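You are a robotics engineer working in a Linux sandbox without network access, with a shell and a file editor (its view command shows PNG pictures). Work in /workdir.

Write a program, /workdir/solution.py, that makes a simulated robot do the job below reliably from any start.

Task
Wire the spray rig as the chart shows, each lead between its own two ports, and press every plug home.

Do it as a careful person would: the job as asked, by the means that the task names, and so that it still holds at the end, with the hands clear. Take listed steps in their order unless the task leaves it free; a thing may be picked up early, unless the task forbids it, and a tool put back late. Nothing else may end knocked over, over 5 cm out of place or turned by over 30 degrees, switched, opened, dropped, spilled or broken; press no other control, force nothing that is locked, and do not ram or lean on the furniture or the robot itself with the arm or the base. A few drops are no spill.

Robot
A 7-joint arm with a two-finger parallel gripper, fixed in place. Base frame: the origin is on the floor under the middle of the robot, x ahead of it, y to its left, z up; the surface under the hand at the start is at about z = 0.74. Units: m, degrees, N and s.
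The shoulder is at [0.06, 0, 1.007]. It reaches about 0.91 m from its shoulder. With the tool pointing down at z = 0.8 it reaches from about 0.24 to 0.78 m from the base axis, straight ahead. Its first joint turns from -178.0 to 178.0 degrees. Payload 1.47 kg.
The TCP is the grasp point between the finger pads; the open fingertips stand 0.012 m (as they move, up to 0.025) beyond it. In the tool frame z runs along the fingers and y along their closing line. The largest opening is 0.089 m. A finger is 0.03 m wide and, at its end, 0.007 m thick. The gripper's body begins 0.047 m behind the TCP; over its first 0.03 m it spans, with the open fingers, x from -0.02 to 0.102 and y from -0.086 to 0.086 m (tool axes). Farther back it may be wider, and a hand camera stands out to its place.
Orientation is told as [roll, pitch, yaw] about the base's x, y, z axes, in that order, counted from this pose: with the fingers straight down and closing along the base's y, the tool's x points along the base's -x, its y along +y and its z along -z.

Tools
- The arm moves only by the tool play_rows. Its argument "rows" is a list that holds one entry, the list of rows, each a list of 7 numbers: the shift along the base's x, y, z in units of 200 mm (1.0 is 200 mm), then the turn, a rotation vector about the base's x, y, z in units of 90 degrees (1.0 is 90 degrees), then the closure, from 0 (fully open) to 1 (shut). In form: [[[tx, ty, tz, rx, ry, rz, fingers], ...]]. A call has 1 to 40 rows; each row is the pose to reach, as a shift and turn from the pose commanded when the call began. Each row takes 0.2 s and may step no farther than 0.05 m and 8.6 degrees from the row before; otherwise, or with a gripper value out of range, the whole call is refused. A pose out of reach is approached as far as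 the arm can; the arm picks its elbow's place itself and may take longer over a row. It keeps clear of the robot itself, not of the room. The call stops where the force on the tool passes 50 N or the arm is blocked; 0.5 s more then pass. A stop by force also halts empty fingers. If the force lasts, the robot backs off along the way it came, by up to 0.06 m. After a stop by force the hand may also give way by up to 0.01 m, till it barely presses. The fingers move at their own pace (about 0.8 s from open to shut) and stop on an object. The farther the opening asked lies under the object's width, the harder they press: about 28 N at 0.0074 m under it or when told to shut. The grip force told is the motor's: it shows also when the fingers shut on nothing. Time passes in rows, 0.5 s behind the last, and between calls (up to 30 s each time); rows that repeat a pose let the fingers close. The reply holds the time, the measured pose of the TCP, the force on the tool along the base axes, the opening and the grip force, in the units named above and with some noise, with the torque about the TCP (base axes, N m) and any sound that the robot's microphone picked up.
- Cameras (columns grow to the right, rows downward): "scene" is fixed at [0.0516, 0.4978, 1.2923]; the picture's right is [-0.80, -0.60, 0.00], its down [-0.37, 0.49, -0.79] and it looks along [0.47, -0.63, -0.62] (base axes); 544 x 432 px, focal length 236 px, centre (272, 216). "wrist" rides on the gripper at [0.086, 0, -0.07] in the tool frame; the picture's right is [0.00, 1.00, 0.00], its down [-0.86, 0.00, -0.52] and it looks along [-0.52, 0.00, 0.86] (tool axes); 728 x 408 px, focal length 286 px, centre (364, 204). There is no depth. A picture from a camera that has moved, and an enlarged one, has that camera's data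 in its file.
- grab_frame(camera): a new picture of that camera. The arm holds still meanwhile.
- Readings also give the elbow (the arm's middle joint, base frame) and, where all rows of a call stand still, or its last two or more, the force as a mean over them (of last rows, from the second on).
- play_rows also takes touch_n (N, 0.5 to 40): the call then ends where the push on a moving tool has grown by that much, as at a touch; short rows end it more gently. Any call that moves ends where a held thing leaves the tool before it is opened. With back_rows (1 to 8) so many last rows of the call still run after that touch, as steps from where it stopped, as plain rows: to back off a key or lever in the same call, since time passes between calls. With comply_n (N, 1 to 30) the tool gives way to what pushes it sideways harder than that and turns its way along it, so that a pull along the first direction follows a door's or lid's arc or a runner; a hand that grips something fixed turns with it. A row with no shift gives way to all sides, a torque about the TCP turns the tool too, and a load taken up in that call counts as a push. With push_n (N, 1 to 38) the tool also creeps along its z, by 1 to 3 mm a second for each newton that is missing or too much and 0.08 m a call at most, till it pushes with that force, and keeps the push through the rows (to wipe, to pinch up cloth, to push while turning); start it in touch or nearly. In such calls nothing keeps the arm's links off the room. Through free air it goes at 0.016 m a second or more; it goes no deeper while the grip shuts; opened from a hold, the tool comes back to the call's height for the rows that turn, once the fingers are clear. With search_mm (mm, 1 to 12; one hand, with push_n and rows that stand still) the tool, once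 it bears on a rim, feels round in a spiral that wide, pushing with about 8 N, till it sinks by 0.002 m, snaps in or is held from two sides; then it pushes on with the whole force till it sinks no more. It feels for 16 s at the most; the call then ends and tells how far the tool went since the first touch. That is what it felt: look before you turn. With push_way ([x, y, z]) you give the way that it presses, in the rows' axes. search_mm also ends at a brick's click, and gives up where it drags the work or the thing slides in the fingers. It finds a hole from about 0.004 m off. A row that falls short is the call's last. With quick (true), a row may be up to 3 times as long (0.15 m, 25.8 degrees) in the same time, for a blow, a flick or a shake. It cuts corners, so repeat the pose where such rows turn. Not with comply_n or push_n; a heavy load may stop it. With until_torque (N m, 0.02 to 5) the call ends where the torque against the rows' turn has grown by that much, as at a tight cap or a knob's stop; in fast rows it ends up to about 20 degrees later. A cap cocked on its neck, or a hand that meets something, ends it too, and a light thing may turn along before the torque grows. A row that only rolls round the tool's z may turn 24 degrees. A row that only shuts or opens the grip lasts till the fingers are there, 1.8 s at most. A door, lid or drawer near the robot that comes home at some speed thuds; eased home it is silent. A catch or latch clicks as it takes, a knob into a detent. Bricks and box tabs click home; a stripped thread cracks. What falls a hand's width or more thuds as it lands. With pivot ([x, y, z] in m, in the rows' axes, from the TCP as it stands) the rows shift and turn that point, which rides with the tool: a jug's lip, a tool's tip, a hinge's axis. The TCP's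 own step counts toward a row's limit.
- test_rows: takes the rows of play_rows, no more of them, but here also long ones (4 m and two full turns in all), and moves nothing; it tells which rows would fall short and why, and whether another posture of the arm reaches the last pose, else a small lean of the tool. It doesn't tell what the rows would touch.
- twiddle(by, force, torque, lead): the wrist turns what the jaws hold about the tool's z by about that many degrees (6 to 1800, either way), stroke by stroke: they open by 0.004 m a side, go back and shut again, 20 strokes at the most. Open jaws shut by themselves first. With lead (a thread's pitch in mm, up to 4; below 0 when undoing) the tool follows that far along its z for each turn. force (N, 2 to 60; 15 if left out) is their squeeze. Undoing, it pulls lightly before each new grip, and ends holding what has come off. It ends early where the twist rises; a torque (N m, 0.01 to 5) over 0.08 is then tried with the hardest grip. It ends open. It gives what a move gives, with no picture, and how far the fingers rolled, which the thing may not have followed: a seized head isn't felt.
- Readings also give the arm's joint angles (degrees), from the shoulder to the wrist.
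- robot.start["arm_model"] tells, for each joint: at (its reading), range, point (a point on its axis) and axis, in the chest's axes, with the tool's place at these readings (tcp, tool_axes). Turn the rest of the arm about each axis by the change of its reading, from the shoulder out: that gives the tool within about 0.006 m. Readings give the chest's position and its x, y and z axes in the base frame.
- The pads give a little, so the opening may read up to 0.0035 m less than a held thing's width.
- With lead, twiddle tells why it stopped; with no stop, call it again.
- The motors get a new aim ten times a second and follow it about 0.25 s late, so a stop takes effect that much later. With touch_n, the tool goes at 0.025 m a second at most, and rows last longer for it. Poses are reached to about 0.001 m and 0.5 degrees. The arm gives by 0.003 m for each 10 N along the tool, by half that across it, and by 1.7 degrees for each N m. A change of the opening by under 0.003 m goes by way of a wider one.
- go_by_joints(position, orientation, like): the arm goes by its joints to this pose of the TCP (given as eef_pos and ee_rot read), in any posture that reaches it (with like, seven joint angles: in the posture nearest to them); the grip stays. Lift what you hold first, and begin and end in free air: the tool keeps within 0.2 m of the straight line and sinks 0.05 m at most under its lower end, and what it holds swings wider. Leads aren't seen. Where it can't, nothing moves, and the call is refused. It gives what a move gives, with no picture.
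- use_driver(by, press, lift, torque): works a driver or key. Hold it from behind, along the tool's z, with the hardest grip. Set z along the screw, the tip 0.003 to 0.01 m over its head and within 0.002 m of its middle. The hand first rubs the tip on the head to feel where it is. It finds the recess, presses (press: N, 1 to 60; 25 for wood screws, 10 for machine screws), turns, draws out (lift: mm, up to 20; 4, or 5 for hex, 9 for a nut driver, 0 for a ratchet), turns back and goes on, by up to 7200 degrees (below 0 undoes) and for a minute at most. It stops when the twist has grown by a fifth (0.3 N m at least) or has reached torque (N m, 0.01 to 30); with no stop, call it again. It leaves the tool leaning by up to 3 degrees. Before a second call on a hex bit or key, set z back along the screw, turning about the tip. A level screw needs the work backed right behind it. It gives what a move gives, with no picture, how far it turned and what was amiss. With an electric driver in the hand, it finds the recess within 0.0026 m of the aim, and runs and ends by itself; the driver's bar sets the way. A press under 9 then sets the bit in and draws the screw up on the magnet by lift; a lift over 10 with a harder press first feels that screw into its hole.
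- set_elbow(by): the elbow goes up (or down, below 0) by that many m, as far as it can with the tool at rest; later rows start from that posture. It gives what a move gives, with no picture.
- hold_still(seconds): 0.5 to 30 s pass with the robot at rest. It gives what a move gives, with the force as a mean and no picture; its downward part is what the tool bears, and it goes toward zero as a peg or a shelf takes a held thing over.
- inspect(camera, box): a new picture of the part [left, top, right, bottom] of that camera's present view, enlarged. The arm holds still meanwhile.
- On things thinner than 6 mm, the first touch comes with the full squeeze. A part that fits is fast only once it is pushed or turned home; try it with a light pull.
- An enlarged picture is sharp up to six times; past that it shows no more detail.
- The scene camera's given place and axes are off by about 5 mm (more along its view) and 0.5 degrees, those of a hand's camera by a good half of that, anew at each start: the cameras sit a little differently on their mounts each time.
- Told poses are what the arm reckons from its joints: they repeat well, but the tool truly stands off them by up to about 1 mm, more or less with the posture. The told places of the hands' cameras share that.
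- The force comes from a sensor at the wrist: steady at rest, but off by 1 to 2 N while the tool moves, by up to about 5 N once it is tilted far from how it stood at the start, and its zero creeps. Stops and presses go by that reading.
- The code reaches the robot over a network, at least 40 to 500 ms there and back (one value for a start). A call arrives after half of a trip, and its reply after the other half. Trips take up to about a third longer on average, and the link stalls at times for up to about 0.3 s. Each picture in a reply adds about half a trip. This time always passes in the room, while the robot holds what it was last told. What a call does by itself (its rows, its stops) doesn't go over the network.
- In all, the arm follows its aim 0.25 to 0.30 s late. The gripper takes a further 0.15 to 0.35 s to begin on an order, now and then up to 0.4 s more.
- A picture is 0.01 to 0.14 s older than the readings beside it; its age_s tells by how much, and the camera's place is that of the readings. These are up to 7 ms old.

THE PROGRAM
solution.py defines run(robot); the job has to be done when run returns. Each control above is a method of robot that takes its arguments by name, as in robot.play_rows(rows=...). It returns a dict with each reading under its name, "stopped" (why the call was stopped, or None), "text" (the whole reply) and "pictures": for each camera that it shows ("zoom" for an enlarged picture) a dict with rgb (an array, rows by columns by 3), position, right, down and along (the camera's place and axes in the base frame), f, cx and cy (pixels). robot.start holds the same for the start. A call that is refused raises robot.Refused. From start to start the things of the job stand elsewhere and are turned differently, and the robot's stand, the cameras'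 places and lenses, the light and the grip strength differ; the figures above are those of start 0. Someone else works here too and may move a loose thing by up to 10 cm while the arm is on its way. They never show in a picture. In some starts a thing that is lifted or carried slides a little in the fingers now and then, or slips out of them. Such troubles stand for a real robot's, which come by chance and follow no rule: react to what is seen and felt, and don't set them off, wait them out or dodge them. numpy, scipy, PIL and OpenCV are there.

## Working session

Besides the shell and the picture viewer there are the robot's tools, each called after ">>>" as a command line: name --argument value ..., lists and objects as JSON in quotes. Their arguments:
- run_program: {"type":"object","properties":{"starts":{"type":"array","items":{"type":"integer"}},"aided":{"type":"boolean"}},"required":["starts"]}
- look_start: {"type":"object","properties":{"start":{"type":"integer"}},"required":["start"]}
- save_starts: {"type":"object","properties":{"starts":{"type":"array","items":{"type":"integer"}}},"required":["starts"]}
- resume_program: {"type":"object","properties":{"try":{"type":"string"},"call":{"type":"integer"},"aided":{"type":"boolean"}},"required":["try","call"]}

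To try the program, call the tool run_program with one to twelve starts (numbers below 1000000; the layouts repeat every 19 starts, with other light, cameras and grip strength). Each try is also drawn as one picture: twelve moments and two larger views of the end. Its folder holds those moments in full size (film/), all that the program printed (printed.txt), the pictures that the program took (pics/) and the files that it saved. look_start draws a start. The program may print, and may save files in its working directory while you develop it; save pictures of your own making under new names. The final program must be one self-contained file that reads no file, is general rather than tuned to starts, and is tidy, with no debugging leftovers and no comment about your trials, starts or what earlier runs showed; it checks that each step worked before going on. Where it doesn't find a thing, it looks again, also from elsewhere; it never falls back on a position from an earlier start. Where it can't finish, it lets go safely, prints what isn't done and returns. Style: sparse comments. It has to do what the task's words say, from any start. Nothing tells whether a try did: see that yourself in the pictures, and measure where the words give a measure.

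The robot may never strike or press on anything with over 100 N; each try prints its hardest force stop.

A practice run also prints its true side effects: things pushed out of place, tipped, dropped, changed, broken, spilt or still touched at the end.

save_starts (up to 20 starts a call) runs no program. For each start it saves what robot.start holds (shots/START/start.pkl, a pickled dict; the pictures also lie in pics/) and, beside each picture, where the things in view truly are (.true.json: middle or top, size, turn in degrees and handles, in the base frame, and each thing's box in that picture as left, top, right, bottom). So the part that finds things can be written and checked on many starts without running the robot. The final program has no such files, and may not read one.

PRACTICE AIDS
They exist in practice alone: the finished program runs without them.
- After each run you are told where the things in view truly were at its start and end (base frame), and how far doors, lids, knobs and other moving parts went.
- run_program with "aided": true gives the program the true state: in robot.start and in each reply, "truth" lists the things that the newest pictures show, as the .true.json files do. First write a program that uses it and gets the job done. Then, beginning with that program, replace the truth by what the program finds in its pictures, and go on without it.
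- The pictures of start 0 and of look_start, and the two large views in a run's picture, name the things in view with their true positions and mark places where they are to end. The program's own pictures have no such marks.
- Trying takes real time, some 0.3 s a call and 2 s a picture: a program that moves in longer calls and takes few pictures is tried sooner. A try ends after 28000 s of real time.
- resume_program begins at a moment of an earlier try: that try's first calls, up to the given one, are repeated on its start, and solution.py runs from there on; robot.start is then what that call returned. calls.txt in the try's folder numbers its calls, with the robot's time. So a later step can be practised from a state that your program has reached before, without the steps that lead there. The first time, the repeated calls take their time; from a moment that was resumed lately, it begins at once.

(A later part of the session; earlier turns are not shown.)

```bash
cd /workdir/dev; ls -la . src; cat src/a_head.py src/b_view.py
```

```text
.:
total 16980
drwxr-xr-x 3 agent agent    4096 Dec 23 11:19 .
drwxr-xr-x 7 agent agent    4096 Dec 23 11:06 ..
-rw-r--r-- 1 agent agent  933944 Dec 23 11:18 a.png
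-rw-r--r-- 1 agent agent 1877440 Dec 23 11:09 b.png
-rw-r--r-- 1 agent agent    2876 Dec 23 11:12 cal.pkl
-rw-r--r-- 1 agent agent    2306 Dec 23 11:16 common.py
-rw-r--r-- 1 agent agent    1675 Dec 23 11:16 dbg.py
-rw-r--r-- 1 agent agent     272 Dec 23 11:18 ed.py
-rw-r--r-- 1 agent agent    2017 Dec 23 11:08 exlib.py
-rw-r--r-- 1 agent agent    1193 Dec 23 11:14 good.pkl
-rw-r--r-- 1 agent agent    2210 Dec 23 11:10 ik.py
-rw-r--r-- 1 agent agent 2005335 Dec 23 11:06 m_scene_0.png
-rw-r--r-- 1 agent agent 2089664 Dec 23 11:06 m_scene_12.png
-rw-r--r-- 1 agent agent  694343 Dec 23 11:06 m_scene_18.png
-rw-r--r-- 1 agent agent 2105699 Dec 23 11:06 m_scene_6.png
-rw-r--r-- 1 agent agent 2288732 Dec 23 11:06 m_wrist_0.png
-rw-r--r-- 1 agent agent 2208551 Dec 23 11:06 m_wrist_12.png
-rw-r--r-- 1 agent agent  727988 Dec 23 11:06 m_wrist_18.png
-rw-r--r-- 1 agent agent 2354079 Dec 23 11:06 m_wrist_6.png
-rw-r--r-- 1 agent agent     675 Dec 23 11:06 mont.py
-rw-r--r-- 1 agent agent     329 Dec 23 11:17 show.py
drwxr-xr-x 2 agent agent    4096 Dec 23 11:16 src
-rw-r--r-- 1 agent agent    1240 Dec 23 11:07 t1.py
-rw-r--r-- 1 agent agent     538 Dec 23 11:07 t2.py
-rw-r--r-- 1 agent agent    1054 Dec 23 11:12 t3.py
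-rw-r--r-- 1 agent agent    1131 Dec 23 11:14 t4.py
-rw-r--r-- 1 agent agent    1389 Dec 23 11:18 t5.py
-rw-r--r-- 1 agent agent     797 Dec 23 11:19 t6.py
-rw-r--r-- 1 agent agent     471 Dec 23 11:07 tile.py

src:
total 44
drwxr-xr-x 2 agent agent 4096 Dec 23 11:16 .
drwxr-xr-x 3 agent agent 4096 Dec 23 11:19 ..
-rw-r--r-- 1 agent agent 1205 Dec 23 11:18 a_head.py
-rw-r--r-- 1 agent agent 6624 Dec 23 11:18 b_view.py
-rw-r--r-- 1 agent agent 3814 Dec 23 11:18 c_chart.py
-rw-r--r-- 1 agent agent 7600 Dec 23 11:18 d_plug.py
-rw-r--r-- 1 agent agent 6152 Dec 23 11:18 e_arm.py
-rw-r--r-- 1 agent agent 3226 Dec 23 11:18 f_survey.py
"""Wire the spray rig: read the chart, find ports and plugs with the wrist camera, press each plug home."""
import itertools

import cv2
import numpy as np
from scipy import ndimage
from scipy.optimize import least_squares, linear_sum_assignment
from scipy.spatial import cKDTree
from scipy.spatial.transform import Rotation

UP = np.array([0.0, 0.0, 1.0])
TABLE_GUESS = 0.74

# Parts, in metres. A plug's frame sits in the middle of its body, with x toward the pin.
PORT_HEIGHT = 0.0322
RING_RADIUS, HOLE_RADIUS = 0.0105, 0.0033
BODY_HALF, SIDE_HALF, EDGE_RADIUS = 0.014, 0.0075, 0.003
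PIN_LENGTH, BOOT_LENGTH = 0.010, 0.010
CABLE_RADIUS, CABLE_LENGTH = 0.002, 0.46
HUES = {"red": 0.0, "yellow": 46.0, "green": 138.0, "blue": 220.0}


def unit(v):
    return v / np.linalg.norm(v, axis=-1, keepdims=True)


def wrap(degrees):
    return (degrees + 180.0) % 360.0 - 180.0


def turn(axes, degrees):
    return Rotation.from_euler(axes, degrees, degrees=True).as_matrix()


def from_vector(radians):
    return cv2.Rodrigues(np.asarray(radians, float))[0]


def to_vector(matrix):
    return Rotation.from_matrix(matrix).as_rotvec()


def heading(v):
    return float(np.degrees(np.arctan2(v[1], v[0])))


# ---------------------------------------------------------------- pictures

class View:
    """A picture with its camera; mount is the camera's shift and turn off its told place."""

    def __init__(self, picture, mount=np.zeros(6)):
        self.picture = picture
        self.rgb = np.ascontiguousarray(picture["rgb"], np.uint8)
        u, _, vt = np.linalg.svd(np.column_stack([picture[k] for k in ("right", "down", "along")]))
        self.place = np.asarray(picture["position"], float) + u @ vt @ mount[:3]
        self.axes = u @ vt @ from_vector(mount[3:])
        self.f = picture["f"]
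        self.centre = np.array([picture["cx"], picture["cy"]]) - 0.5
        self.size = np.array(self.rgb.shape[1::-1])

    def depth(self, points):
        return (points - self.place) @ self.axes[:, 2]

    def project(self, points):
        local = (points - self.place) @ self.axes
        return self.centre + self.f * local[..., :2] / np.maximum(local[..., 2:], 1e-3)

    def rays(self, pixels):
        flat = (np.asarray(pixels, float) - self.centre) / self.f
        return unit(flat @ self.axes[:, :2].T + self.axes[:, 2])

    def on_plane(self, pixels, point, normal=UP):
        rays = self.rays(pixels)
        return self.place + rays * (((point - self.place) @ normal) / (rays @ normal))[..., None]

    def shows(self, points, margin=0):
        pixels = self.project(points)
        return np.all((pixels >= margin) & (pixels <= self.size - 1 - margin), axis=-1)

    def sample(self, image, grid):
        pixels = np.clip(self.project(grid), -1e4, 1e4).astype(np.float32)
        return cv2.remap(image, pixels[..., 0], pixels[..., 1], cv2.INTER_LINEAR)

    def grey(self):
        return self.rgb.min(axis=2).astype(np.float32)


def plane_grid(middle, across, down, half_width, half_height, step):
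    columns = np.arange(-round(half_width / step), round(half_width / step) + 1) * step
    rows = np.arange(-round(half_height / step), round(half_height / step) + 1) * step
    return middle + columns[None, :, None] * across + rows[:, None, None] * down


# ---------------------------------------------------------------- ports

def ring_match(patch, step, reach=RING_RADIUS + 0.0022):
    """Normalised correlation with a port's ring, out to reach, for each pixel of a square-on patch."""
    n = int(reach / step) + 1
    radius = np.hypot(*np.mgrid[-n:n + 1, -n:n + 1]) * step
    ring = np.clip(np.minimum(RING_RADIUS - radius, radius - HOLE_RADIUS) / 0.0015 + 0.5, 0, 1)
    disc = np.clip((reach - radius) / step + 0.5, 0, 1)
    disc /= disc.sum()
    ring -= (ring * disc).sum()
    ring /= np.sqrt((ring ** 2 * disc).sum())
    patch = patch.astype(float)
    variance = cv2.filter2D(patch ** 2, -1, disc) - cv2.filter2D(patch, -1, disc) ** 2
    return cv2.filter2D(patch, -1, ring * disc) / np.sqrt(np.maximum(variance, 16.0))


def find_rings(view):
    """Rough places of all rings that stand at port height."""
    grey, found = view.grey(), []
    height = TABLE_GUESS + PORT_HEIGHT
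    for x in np.arange(view.place[0] + 0.15, 0.92, 0.015):
        grid = plane_grid(np.array([x, view.place[1], height]), np.array([0, -1.0, 0]), -UP, 0.7, 0.028, 0.001)
        score = ring_match(view.sample(grey, grid), 0.001)
        peaks = (score == ndimage.maximum_filter(score, 9)) & (score > 0.62)
        peaks[:15] = peaks[-15:] = False
        for row, column in zip(*np.nonzero(peaks)):
            found.append((score[row, column], view.on_plane(view.project(grid[row, column]), height * UP)))
    return found


def row_of_rings(found):
    """The best set of distinct rings on one line, from the robot's left to its right."""
    kept = []
    for score, point in sorted(found, key=lambda f: -f[0]):
        if all(np.linalg.norm(point - other) > 0.025 for _, other in kept):
            kept.append((score, point))
    best = []
    for (_, a), (_, b) in itertools.combinations(kept[:20], 2):
        normal = np.cross(unit(b - a), UP)
        row = [k for k in kept if abs((k[1] - a) @ normal) < 0.008][:2 * len(HUES)]
        if sum(s for s, _ in row) > sum(s for s, _ in best):
            best = row
    return np.array(sorted((point for _, point in best), key=lambda p: -p[1]))


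def locate_ring(view, point, left, slack, reach=RING_RADIUS + 0.0022):
    """The pixel of the ring that is expected at point, or None where it is hidden."""
    step = 0.0004
    sight = unit(point - view.place)
    if not view.shows(point, 12) or abs(sight @ np.cross(left, UP)) < 0.4:
        return None
    grid = plane_grid(point, -left, -UP, slack + 0.014, slack + 0.014, step)
    rim = round(0.014 / step)
    score = ring_match(view.sample(view.grey(), grid), step, reach)
    inner = score[rim:-rim, rim:-rim]
    row, column = np.add(np.unravel_index(inner.argmax(), inner.shape), rim)
    if score[row, column] < 0.8:
        return None

    def vertex(a, b, c):
        return np.clip(0.5 * (a - c) / min(a - 2 * b + c, -1e-9), -1, 1) * step

    return view.project(grid[row, column] - left * vertex(*score[row, column - 1:column + 2])
                        - UP * vertex(*score[row - 1:row + 2, column]))


def calibrate(pictures, ports):
    """Adjust the row of ports and the camera's mount together; also gives how often each port was seen."""
    mount, count = np.zeros(6), len(ports)

    def unpack(x):
        left = np.array([-np.sin(x[6]), np.cos(x[6]), 0.0])
        return x[:6], x[7] * np.cross(left, UP) + x[8] * UP + x[9:, None] * left

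    for slack in (0.016, 0.005):
        left = unit(ports[0] - ports[-1])
        sightings = []
        for picture in pictures:
            view = View(picture, mount)
            pixels = {i: locate_ring(view, port, left, slack) for i, port in enumerate(ports)}
            seen = [i for i in pixels if pixels[i] is not None]
            if seen:
                noise = np.hypot(0.15, 0.0002 * view.f / view.depth(ports[seen]))[:, None]
                sightings.append((picture, seen, np.array([pixels[i] for i in seen]), noise))
        guess = np.r_[mount, np.arctan2(-left[0], left[1]), ports[0] @ np.cross(left, UP), ports[0, 2], ports @ left]

        def misfit(x):
            shift, points = unpack(x)
            errors = [((View(p, shift).project(points[i]) - uv) / noise).ravel() for p, i, uv, noise in sightings]
            return np.concatenate(errors + [shift[:3] / 0.004, shift[3:] / 0.008, (x[6:] - guess[6:]) / 0.05])

        mount, ports = unpack(least_squares(misfit, guess, loss="soft_l1", x_scale=0.001).x)
    return mount, ports, np.bincount([i for s in sightings for i in s[1]], minlength=count)
```

```bash
cd /workdir/dev; cat src/c_chart.py src/d_plug.py
```

```text
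# ---------------------------------------------------------------- chart

def lettering(patch):
    """The light text of a dark patch, stretched to a standard size, and its width over its height."""
    low, high = np.percentile(patch, (30, 98))
    if high - low < 30:
        return None
    ink = np.clip((patch - low) / (high - low), 0, 1).astype(np.float32)
    labels, _ = ndimage.label(ink > 0.55)
    letters = [(r, c) for r, c in ndimage.find_objects(labels)
               if r.stop - r.start > 0.3 * len(ink) and c.start > 0 and c.stop < ink.shape[1]]
    if not letters:
        return None
    top, bottom = min(r.start for r, _ in letters), max(r.stop for r, _ in letters)
    left, right = min(c.start for _, c in letters), max(c.stop for _, c in letters)
    text = cv2.GaussianBlur(cv2.resize(ink[top:bottom, left:right], (96, 24)), (0, 0), 1.3)
    return unit((text - text.mean()).ravel()), (right - left) / (bottom - top)


def likeness(a, b):
    return -1.0 if a is None or b is None else float(a[0] @ b[0]) - 0.3 * max(abs(np.log(a[1] / b[1])) - 0.4, 0)


def port_labels(views, port, left, half_width):
    """The label over one port, as each view that faces it shows it."""
    middle = port + 0.0215 * UP
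    grid = plane_grid(middle, -left, -UP, half_width, 0.0105, 0.0004)
    return [lettering(view.sample(view.grey(), grid)) for view in views
            if view.shows(grid).all() and unit(middle - view.place) @ np.cross(left, UP) > 0.5]


def chart_fields(view, colours):
    """The dark four-cornered fields in a view, as (area with a margin, lettering)."""
    dark = (colours.value < 0.58 * colours.light) & ~ndimage.binary_dilation(colours.others(None), iterations=2)
    contours, _ = cv2.findContours(dark.astype(np.uint8), cv2.RETR_LIST, cv2.CHAIN_APPROX_NONE)
    fields = []
    for contour in contours:
        hull, inside = cv2.convexHull(contour), -cv2.contourArea(contour, oriented=True)
        corners = cv2.approxPolyDP(hull, 0.04 * cv2.arcLength(hull, True), True)[:, 0].astype(np.float32)
        if len(corners) != 4 or inside < max(250, 0.6 * cv2.contourArea(hull)):
            continue
        rays = view.rays(corners)
        rightward = unit(np.roll(rays, -1, axis=0) - rays) @ np.cross(rays.mean(axis=0), UP)
        corners = np.roll(corners, -int(rightward.argmax()), axis=0)
        width = int(60 * np.linalg.norm(corners[1] - corners[0]) / np.linalg.norm(corners[2] - corners[1])) + 1
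        square = cv2.getPerspectiveTransform(corners, np.float32([[0, 0], [width, 0], [width, 60], [0, 60]]))
        text = lettering(cv2.warpPerspective(view.grey(), square, (width, 60))[3:-2])
        if text is not None:
            area = cv2.fillConvexPoly(np.zeros(dark.shape, np.uint8), hull, 1)
            fields.append((cv2.dilate(area, np.ones((11, 11))) > 0, text))
    return fields


def read_chart(view, labels):
    """For each colour, the two ports whose labels its bar joins; None unless every one is plain."""
    colours = Colours(view)
    fields = chart_fields(view, colours)
    ends = []
    for colour in HUES:
        bars, count = ndimage.label(colours.mask[colour], np.ones((3, 3)))
        touching = [set(np.unique(bars[area])) for area, _ in fields]
        joined = [[text for (_, text), near in zip(fields, touching) if bar in near] for bar in range(1, count + 1)]
        joined = [texts for texts in joined if len(texts) == 2]
        if len(joined) != 1:
            return None
        ends += joined[0]
    score = np.array([[max((likeness(end, shot) for shot in label), default=-1) for label in labels] for end in ends])
    rows, ports = linear_sum_assignment(-score)
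    if score[rows, ports].min() < 0.55:
        return None
    return {colour: sorted(ports[2 * i:2 * i + 2].tolist()) for i, colour in enumerate(HUES)}


# ---------------------------------------------------------------- plugs and cables

def circle(x, radius):
    angles = np.linspace(0, 2 * np.pi, 16, endpoint=False)
    return np.column_stack([np.full(16, x), radius * np.cos(angles), radius * np.sin(angles)])


def rounded_box(half, radius):
    octant = unit(np.array(list(itertools.product((0.0, 1.0), repeat=3)))[1:])
    signs = np.array(list(itertools.product((-1, 1), repeat=3)))
    return (signs[:, None] * (np.subtract(half, radius) + radius * octant)).reshape(-1, 3)


TIP, TAIL = BODY_HALF + PIN_LENGTH, BODY_HALF + BOOT_LENGTH
BODY = rounded_box([BODY_HALF, SIDE_HALF, SIDE_HALF], EDGE_RADIUS)
BOOT = np.vstack([circle(-BODY_HALF, 0.005), circle(-TAIL, 0.0032)])
PIN = np.vstack([circle(BODY_HALF, 0.0027), circle(TIP - 0.002, 0.0027), circle(TIP, 0.001)])
STUB = np.vstack([circle(-TAIL, CABLE_RADIUS), circle(-TAIL - 0.012, CABLE_RADIUS)])


class Colours:
    """How strongly each pixel of a view shows each lead's colour."""

    def __init__(self, view):
        smooth = cv2.GaussianBlur(view.rgb.astype(np.float32), (0, 0), 0.7)
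        hue = cv2.cvtColor(smooth, cv2.COLOR_RGB2HSV)[..., 0]
        self.value = smooth.max(axis=2)
        self.light = max(float(np.percentile(self.value, 85)), 90.0)
        chroma = np.maximum(self.value - 1.35 * smooth.min(axis=2), 0) / self.light
        self.strength = {name: chroma * (np.abs(wrap(hue - angle)) < (22 if angle < 90 else 38))
                         for name, angle in HUES.items()}
        self.cover = {}
        for name, strength in self.strength.items():
            peak = cv2.dilate(cv2.blur(strength, (2, 2)), np.ones((7, 7)))
            self.cover[name] = np.clip(strength / np.maximum(peak, 0.5 if name == "yellow" else 0.25), 0, 1)
        self.mask = {name: cover > 0.5 for name, cover in self.cover.items()}

    def others(self, colour):
        return np.any([mask for name, mask in self.mask.items() if name != colour], axis=0)


class Plug:
    def __init__(self, colour, centre, axes):
        self.colour, self.centre, self.axes = colour, centre, axes
        self.score = 0.0

    @property
    def yaw(self):
        return heading(self.axes[:, 0])

    def at(self, x):
        return self.centre + x * self.axes[:, 0]

    def outline_distance(self, view, shape, pixels):
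        """How far each pixel lies outside the outline of one convex part."""
        corners = view.project(self.centre + shape @ self.axes.T)
        hull = corners[cv2.convexHull(corners.astype(np.float32), returnPoints=False)[:, 0]]
        edges = np.roll(hull, -1, axis=0) - hull
        normals = unit(np.column_stack([edges[:, 1], -edges[:, 0]]) + 1e-12)
        return (pixels @ normals.T - (hull * normals).sum(axis=1)).max(axis=1)

    def render(self, view, pixels, blur):
        """The share of each pixel that shows the plug's colour, and the share that shows its boot."""
        body, boot, pin, stub = (0.5 - 0.5 * np.tanh(self.outline_distance(view, shape, pixels) / blur)
                                 for shape in (BODY, BOOT, PIN, STUB))
        ahead = (view.place - self.centre) @ self.axes[:, 0]
        if ahead < -BODY_HALF:
            return np.maximum(body * (1 - boot), stub), boot * (1 - stub)
        return np.maximum(body * (1 - pin * (ahead > BODY_HALF)), stub * (1 - boot)), boot * (1 - body)


def pixels_around(view, plug, hidden, margin):
    scale = view.f / view.depth(plug.centre)
    corners = view.project(plug.centre + np.vstack([BODY, BOOT]) @ plug.axes.T)
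    low = np.clip(corners.min(axis=0) - margin * scale - 2, 0, view.size - 1).astype(int)
    high = np.clip(corners.max(axis=0) + margin * scale + 3, 1, view.size).astype(int)
    stride = int(np.sqrt(np.prod(high - low) / 3000)) + 1
    rows, columns = np.mgrid[low[1]:high[1], low[0]:high[0]].reshape(2, -1)
    keep = ((columns + stride * rows) % (stride * stride + (stride > 1)) == 0) & ~hidden[rows, columns]
    pixels = np.column_stack([columns, rows])[keep]
    near = np.minimum(plug.outline_distance(view, BODY, pixels), plug.outline_distance(view, BOOT, pixels))
    return pixels[near < margin * scale + 2]


def fit_outline(sights, pose, start, spread, blurs=(0.0015, 0.0)):
    """Fit the plug pose(x) to its colour in each (view, colours); spread is how far each number may stray."""
    x = np.array(start, float)
    colour = pose(x).colour
    hidden = [ndimage.binary_dilation(colours.others(colour)) for _, colours in sights]
    for blur in blurs:
        data = []
        for (view, colours), mask in zip(sights, hidden):
            pixels = pixels_around(view, pose(x), mask, 0.002 + 2 * blur)
            if len(pixels) < 40:
                return pose(x)
            width = max(blur * view.f / view.depth(pose(x).centre), 1.3)
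            data.append((view, pixels, width, colours.cover[colour][pixels[:, 1], pixels[:, 0]]))

        def misfit(x):
            errors = [(pose(x).render(v, p, w)[0] - seen) * 30 / np.sqrt(len(p)) for v, p, w, seen in data]
            return np.concatenate(errors + [0.5 * (x - start) / spread])

        x = least_squares(misfit, x, x_scale=spread, max_nfev=15, ftol=1e-4).x
    plug = pose(x)
    view, pixels, width, seen = data[-1]
    drawn, boot = plug.render(view, pixels, width)
    colours = sights[-1][1]
    dark = np.clip(2.2 - 3 * colours.value[pixels[:, 1], pixels[:, 0]] / colours.light, 0, 1) * (1 - seen)
    overlap = np.minimum(drawn, seen).sum() / max(np.maximum(drawn, seen).sum(), 1)
    plug.score = overlap * (0.6 + 0.4 * (boot ** 2 * dark).sum() / ((boot ** 2).sum() + 1))
    return plug


def lying(colour, x):
    return Plug(colour, np.array(x[:3]), from_vector(x[3] * UP))


def find_plugs(view, colours, colour, table, near=None):
    """Plugs of one colour that lie on the table, the best fit first."""
    level = (table + SIDE_HALF) * UP
    pixels = np.dstack(np.meshgrid(np.arange(view.size[0]), np.arange(view.size[1])))
    places = view.on_plane(pixels, level)
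    metres = np.clip(view.depth(places), 0, 1.0) / view.f
    mask = colours.mask[colour]
    if not mask.any():
        return []
    size = 2 * int(0.005 / max(np.median(metres[mask]), 2e-4)) + 3
    closed = cv2.morphologyEx(mask.astype(np.uint8), cv2.MORPH_CLOSE, np.ones((size, size))) > 0
    whole = mask | (closed & ndimage.binary_dilation(colours.others(colour), iterations=2))
    thickness = ndimage.distance_transform_edt(whole) * metres
    labels, count = ndimage.label(thickness > 0.0058)
    plugs = []
    for label in range(1, count + 1):
        core = labels == label
        middle = np.average(places[core], axis=0, weights=thickness[core] ** 4)
        if not 0.0065 < thickness[core].max() < 0.018 or (near is not None and not near(middle)):
            continue
        trials = [np.r_[middle, yaw] for yaw in np.radians(np.arange(0, 360, 20))]
        around = pixels_around(view, lying(colour, trials[0]), colours.others(colour), 0.02)
        seen = colours.cover[colour][around[:, 1], around[:, 0]]
        best = min(trials, key=lambda x: ((lying(colour, x).render(view, around, 1.5)[0] - seen) ** 2).sum())
        fits = [fit_outline([(view, colours)], lambda x: lying(colour, x), best + [0, 0, 0, flip],
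                            np.array([0.01, 0.01, 0.0003, 0.6])) for flip in (0, np.pi)]
        plugs.append(max(fits, key=lambda p: p.score))
    kept = []
    for plug in sorted(plugs, key=lambda p: -p.score):
        if plug.score > 0.5 and all(np.linalg.norm(plug.centre - other.centre) > 0.013 for other in kept):
            kept.append(plug)
    return kept
```

```bash
cd /workdir/dev; cat src/e_arm.py src/f_survey.py; cat dbg.py common.py ed.py show.py
```

```text
# ---------------------------------------------------------------- arm

# The hand's frame: x away from the camera, y along the closing line, z back up the fingers.
FULL_OPENING, FINGER_REACH, FINGER_HALF, FINGER_THICK = 0.089, 0.0255, 0.015, 0.008


class Stuck(Exception):
    """A step did not work."""


class Pose:
    """A TCP pose. The yaw is not wrapped: 0 to 360 spans the travel of the last joint."""

    def __init__(self, place, yaw, lean=0.0, roll=0.0):
        self.place = np.array(place, float)
        self.angles = np.array([yaw, lean, roll], float)
        self.axes = turn("ZXY", [yaw, roll, -lean])

    def moved(self, shift):
        return Pose(self.place + shift, *self.angles)

    def at_height(self, z):
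        return self.moved((z - self.place[2]) * UP)

    def toward(self, other, share):
        return Pose(self.place + share * (other.place - self.place),
                    *(self.angles + share * (other.angles - self.angles)))

    @staticmethod
    def putting(local, point, *angles):
        """The pose that puts a point of the hand's frame at a point of the room."""
        pose = Pose(point, *angles)
        return pose.moved(-pose.axes @ local)


class Arm:
    def __init__(self, robot):
        self.robot = robot
        self.reply = robot.start
        self.opening = FULL_OPENING
        self.aim = Pose(self.reply["eef_pos"], 0.0)
        self.aim = self.pose()
        self.shoulder = np.add(self.reply["chest position"], (0.06, 0.0, 0.0))
        camera = View(self.picture())
        self.eye = (camera.place - self.aim.place) @ self.aim.axes
        self.gaze = self.aim.axes.T @ camera.axes
        self.focal, self.frame = camera.f, camera.size

    def pose(self):
        yaw, roll, pitch = Rotation.from_euler("xyz", self.reply["ee_rot"], degrees=True).as_euler("ZXY", degrees=True)
        return Pose(self.reply["eef_pos"], self.aim.angles[0] + wrap(yaw - self.aim.angles[0]), -pitch, roll)

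    def force(self):
        return np.array(self.reply.get("mean force", self.reply["wrist_force"]), float)

    def width(self):
        return self.reply["gripper_width"]

    def bearing(self, point):
        return heading(point - self.shoulder)

    def unwrapped(self, yaw, point):
        return self.bearing(point) + (yaw - self.bearing(point)) % 360.0

    def picture(self, box=None):
        if box is None:
            return self.robot.grab_frame(camera="wrist")["pictures"]["wrist"]
        return self.robot.inspect(camera="wrist", box=[int(round(b)) for b in box])["pictures"]["zoom"]

    def window(self, zoom, across, down):
        """A box of the picture; across and down slide it from one edge (0) to the other (1)."""
        corner = self.frame * (1 - 1 / zoom) * (across, down)
        return [*corner, *(corner + self.frame / zoom)]

    def looking_at(self, target, distance, row, *angles):
        """The pose from which the target shows in that pixel row, in the middle column."""
        sight = self.gaze @ unit(np.array([0.0, (row - self.frame[1] / 2) / self.focal, 1.0]))
        return Pose.putting(self.eye + distance * sight, target, *angles)

    def rows(self, poses):
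        closure = float(np.clip(1 - self.opening / FULL_OPENING, 0, 1))
        return [[*((pose.place - self.aim.place) / 0.2).tolist(),
                 *(to_vector(pose.axes @ self.aim.axes.T) / (np.pi / 2)).tolist(), closure] for pose in poses]

    def steps(self, waypoints, stride, swing=8.0):
        poses = []
        for a, b in zip([self.aim, *waypoints], waypoints):
            change = np.abs(b.angles - a.angles)
            angle = np.hypot(change[0] + change[1] * np.sin(np.radians(max(abs(a.angles[2]), abs(b.angles[2])))),
                             np.hypot(*change[1:]))
            count = int(max(np.linalg.norm(b.place - a.place) / stride, angle / swing)) + 1
            poses += [a.toward(b, (i + 1) / count) for i in range(count)]
        return poses

    def play(self, *waypoints, stride=0.04, opening=None, rest=1, **options):
        """Go through the waypoints and rest there; gives why the arm stopped short, or None."""
        self.opening = self.opening if opening is None else opening
        poses = self.steps(waypoints or [self.aim], stride)
        poses += poses[-1:] * rest
        while poses:
            part, poses = poses[:40], poses[40:]
            self.reply = self.robot.play_rows(rows=[self.rows(part)], **options)
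            self.aim = part[-1]
            stopped = self.reply["stopped"] or ("out of reach" if "out of reach" in self.reply["text"] else None)
            if stopped or "push_n" in options:
                self.aim = min(part, key=lambda pose: np.linalg.norm(pose.axes - self.pose().axes))
                self.aim = self.pose()
                return stopped
        return None

    def move(self, *waypoints, **options):
        stopped = self.play(*waypoints, **options)
        if stopped:
            raise Stuck(stopped)

    def settle(self, goal, tolerance=0.0004):
        """Take out what the arm stands off a goal."""
        for _ in range(2):
            miss = goal.place - self.pose().place
            if np.linalg.norm(miss) > tolerance:
                self.move(self.aim.moved(miss))

    def reaches(self, *waypoints):
        poses = self.steps(waypoints, 0.12, 30.0)
        return "fall short" not in self.robot.test_rows(rows=[self.rows(poses[:40])])["text"]

    def jump(self, goal):
        """Go to a pose high over the table, in a plain posture with the elbow up."""
        bearing = self.bearing(goal.place)
        like = [bearing, 5.0, 0.0, 105.0, 0.0, 70.0, float(np.clip(180 + bearing - goal.angles[0], -165, 165))]
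        angles = Rotation.from_matrix(goal.axes).as_euler("xyz", degrees=True)
        try:
            self.reply = self.robot.go_by_joints(position=goal.place.tolist(), orientation=angles.tolist(), like=like)
        except self.robot.Refused:
            pass
        self.aim = Pose(goal.place, 180 + self.bearing(self.reply["eef_pos"]) - self.reply["joint angles"][6])
        self.aim = self.pose()
        self.move(goal, opening=FULL_OPENING, rest=2)


# ---------------------------------------------------------------- the job

class Rig:
    """The row of ports, the wiring that the chart asks for and the camera's mount, found by looking around."""

    def __init__(self, arm):
        self.arm = arm
        self.mount = np.zeros(6)
        pictures = self.find_ports()
        self.table = self.middle[2] - PORT_HEIGHT
        self.wiring = self.find_wiring(pictures)

    def set_ports(self, ports):
        self.ports, self.middle = ports, (ports[0] + ports[-1]) / 2
        self.left = unit(ports[0] - ports[-1])
        self.inward = np.cross(self.left, UP)
        self.yaw = heading(self.inward)

    def standoff(self, points):
        return (self.middle - points) @ self.inward

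    def shoot(self, target, distance, row, yaw, lean, box=None):
        """A picture of the target, turned at least as far as the last joint needs; None if it is out of reach."""
        pose = self.arm.looking_at(target, distance, row, max(yaw, self.arm.bearing(target) + 14), lean)
        return None if self.arm.play(pose, rest=3) else self.arm.picture(box)

    def find_ports(self):
        for x, y in ((0.44, -0.1), (0.38, -0.2), (0.38, 0.05), (0.38, -0.35), (0.38, 0.25)):
            place = np.array([x, y, TABLE_GUESS + 0.32])
            self.arm.jump(Pose(place, max(0.0, self.arm.bearing(place) + 16), 20))
            pictures = [self.arm.picture()]
            ports = row_of_rings(find_rings(View(pictures[0])))
            if len(ports) < 2 * len(HUES):
                continue
            self.set_ports(ports)
            for target, distance, row, yaw, lean in ((ports[-2], 0.29, 215, -10, 30), (self.middle, 0.27, 215, 0, 30),
                                                     (ports[1], 0.29, 215, 0, 30), (self.middle, 0.30, 225, 0, 0)):
                pictures.append(self.shoot(target, distance, row, self.yaw + yaw, lean))
            before = self.middle - 0.18 * self.inward
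            pictures.append(self.shoot(before, 0.25, 170, self.yaw + 85, 0))
            pictures = [picture for picture in pictures if picture]
            self.mount, ports, seen = calibrate(pictures, ports)
            self.set_ports(ports)
            if seen.min() >= 2:
                return pictures
            self.arm.play(self.arm.aim.at_height(place[2]))
        raise Stuck("the rig's ports were not all found")

    def find_wiring(self, pictures):
        gaps = np.r_[1.0, np.linalg.norm(np.diff(self.ports, axis=0), axis=1), 1.0]
        widths = np.minimum(np.minimum(gaps[:-1], gaps[1:]) * 0.4, 0.040)
        views = [View(picture, self.mount) for picture in pictures]
        labels = [port_labels(views, port, self.left, width) for port, width in zip(self.ports, widths)]
        for side, distance in ((0.0, 0.44), (0.1, 0.5), (-0.1, 0.5), (0.0, 0.38), (0.28, 0.52), (-0.28, 0.52)):
            target = self.middle + 0.19 * (self.inward + UP) + side * self.left
            picture = self.shoot(target, distance, 140, self.yaw, 30, self.arm.window(1.7, 0.5, 0.0))
            wiring = picture and read_chart(View(picture, self.mount), labels)
            if wiring:
                return wiring
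        raise Stuck("the chart could not be read")



# ---- dev logging
import pickle as _pk, time as _time
np.set_printoptions(precision=4, suppress=True, linewidth=200)
_LOG = open('log.txt', 'w'); _PICS = []; _STATE = {'n': 0, 'truth': None}
def log(*a): print(*a, file=_LOG, flush=True)
class Spy:
    def __init__(s, r): s._r = r; s.start = r.start; s.Refused = r.Refused
    def __getattr__(s, name):
        def f(**kw):
            _STATE['n'] += 1
            try: rep = getattr(s._r, name)(**kw)
            except s.Refused as e:
                log('  #%d' % _STATE['n'], name, 'REFUSED', e); raise
            known = ('time', 'eef_pos', 'ee_rot', 'wrist_force', 'moment', 'gripper_width', 'finger_force', 'joint angles', 'elbow', 'chest', 'joints allow')
            extra = [l[:150] for l in rep['text'].split('\n') if not l.startswith(known)]
            if 'eef_pos' in rep:
                _STATE['t'] = rep['time']
                log('  #%d' % _STATE['n'], name[:4], {k: v for k, v in kw.items() if k in ('touch_n', 'push_n', 'search_mm')} or '', rep['time'], rep['eef_pos'], rep['ee_rot'], 'F', rep['wrist_force'], 'w', rep['gripper_width'], [int(j) for j in rep['joint angles']], extra or '')
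            elif rep['pictures']:
                p = dict(list(rep['pictures'].values())[0]); p['truth'] = rep.get('truth'); p['n'] = _STATE['n']; _STATE['truth'] = rep.get('truth')
                p['rgb'] = cv2.imencode('.png', np.ascontiguousarray(p['rgb'], np.uint8))[1]; _PICS.append(p)
                log('  #%d' % _STATE['n'], name)
            else: log('  #%d' % _STATE['n'], name, extra)
            return rep
        return f
def dump(**kw): _pk.dump(dict(pics=_PICS, **kw), open('log.pkl', 'wb'))
import json, cv2, numpy as np
def load(path):
    path=path.replace('.png','')
    d=json.load(open(path+'.json'))
    d={k:(np.array(v) if isinstance(v,list) else v) for k,v in d.items()}
    d['rgb']=np.ascontiguousarray(cv2.imread(path+'.png')[:,:,::-1])
    return d
def ray(p,u,v):
    d=p['along']+p['right']*(u-p['cx'])/p['f']+p['down']*(v-p['cy'])/p['f']
    return d/np.linalg.norm(d)
def tri(obs):
    A=np.zeros((3,3));b=np.zeros(3)
    for p,u,v in obs:
        d=ray(p,u,v);M=np.eye(3)-np.outer(d,d);A+=M;b+=M@p['position']
    X=np.linalg.solve(A,b)
    return X,[np.round(proj(p,X)-[u,v],2) for p,u,v in obs]
def proj(p,X):
    d=np.asarray(X)-p['position'];z=d@p['along']
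    return np.stack([p['cx']+p['f']*(d@p['right'])/z,p['cy']+p['f']*(d@p['down'])/z],-1)
def onz(p,u,v,z):
    d=ray(p,u,v);return p['position']+d*(z-p['position'][2])/d[2]
def rect(p,o,ex,ey,w,h):
    g=np.asarray(o)+np.arange(w)[None,:,None]*np.asarray(ex)+np.arange(h)[:,None,None]*np.asarray(ey)
    uv=(proj(p,g)-0.5).astype(np.float32)
    return cv2.remap(p['rgb'],uv[...,0],uv[...,1],cv2.INTER_CUBIC)
import pickle
def survey(s):
    L=pickle.load(open(f'/workdir/runs/005_start{s}/log.pkl','rb'))
    return {k:dict(list(v['pictures'].values())[0],truth=v.get('truth')) for k,v in L.items()}
SS=[1,4,7,8,10,11,12,15,17]
def tile(ims,cols,out):
    h=max(i.shape[0] for i in ims); w=max(i.shape[1] for i in ims); o=[]
    for i in ims:
        if i.ndim==2: i=np.dstack([i]*3)
        c=np.zeros((h,w,3),np.uint8); c[:i.shape[0],:i.shape[1]]=i; o.append(c)
    while len(o)%cols: o.append(o[0]*0)
    cv2.imwrite(out,np.vstack([np.hstack(o[i:i+cols]) for i in range(0,len(o),cols)])[:,:,::-1])
def draw_plug(im,view,p,shapes,col=(255,0,255)):
    for sh in shapes:
        c=view.project(p.centre+sh@p.axes.T); h=cv2.convexHull((c*16).astype(np.int32))
        cv2.polylines(im,[h],True,col,1,cv2.LINE_AA,4)
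    u=view.project(p.centre); cv2.putText(im,'%.2f'%p.score,(int(u[0])+10,int(u[1])-10),0,0.4,(0,0,0),1)
import glob,os
def src(): return ''.join(open(f).read() for f in sorted(glob.glob('/workdir/dev/src/*.py')))
def run_log(d):
    L=pickle.load(open(f'/workdir/runs/{d}/log.pkl','rb'))
    for p in L['pics']: p['rgb']=cv2.imdecode(p['rgb'],1)
    L['by']={p['n']:p for p in L['pics']}
    return L
def sub(f,a,b):
    f='/workdir/dev/'+f
    s=open(f).read(); assert s.count(a)==1,(f,a,s.count(a)); open(f,'w').write(s.replace(a,b))
def between(f,a,b,new):
    f='/workdir/dev/'+f
    s=open(f).read(); i=s.index(a); j=s.index(b,i+1); open(f,'w').write(s[:i]+new+s[j:])
import sys
from common import *
L=run_log(sys.argv[1]); ns=[int(a) for a in sys.argv[3:]]; sc=float(sys.argv[2])
ims=[]
for n in ns:
    im=cv2.resize(L['by'][n]['rgb'],None,fx=sc,fy=sc,interpolation=cv2.INTER_AREA); cv2.putText(im,str(n),(4,16),0,0.55,(255,0,255),1); ims.append(im)
tile(ims,min(len(ims),int(2.01/sc)),'a.png')
```

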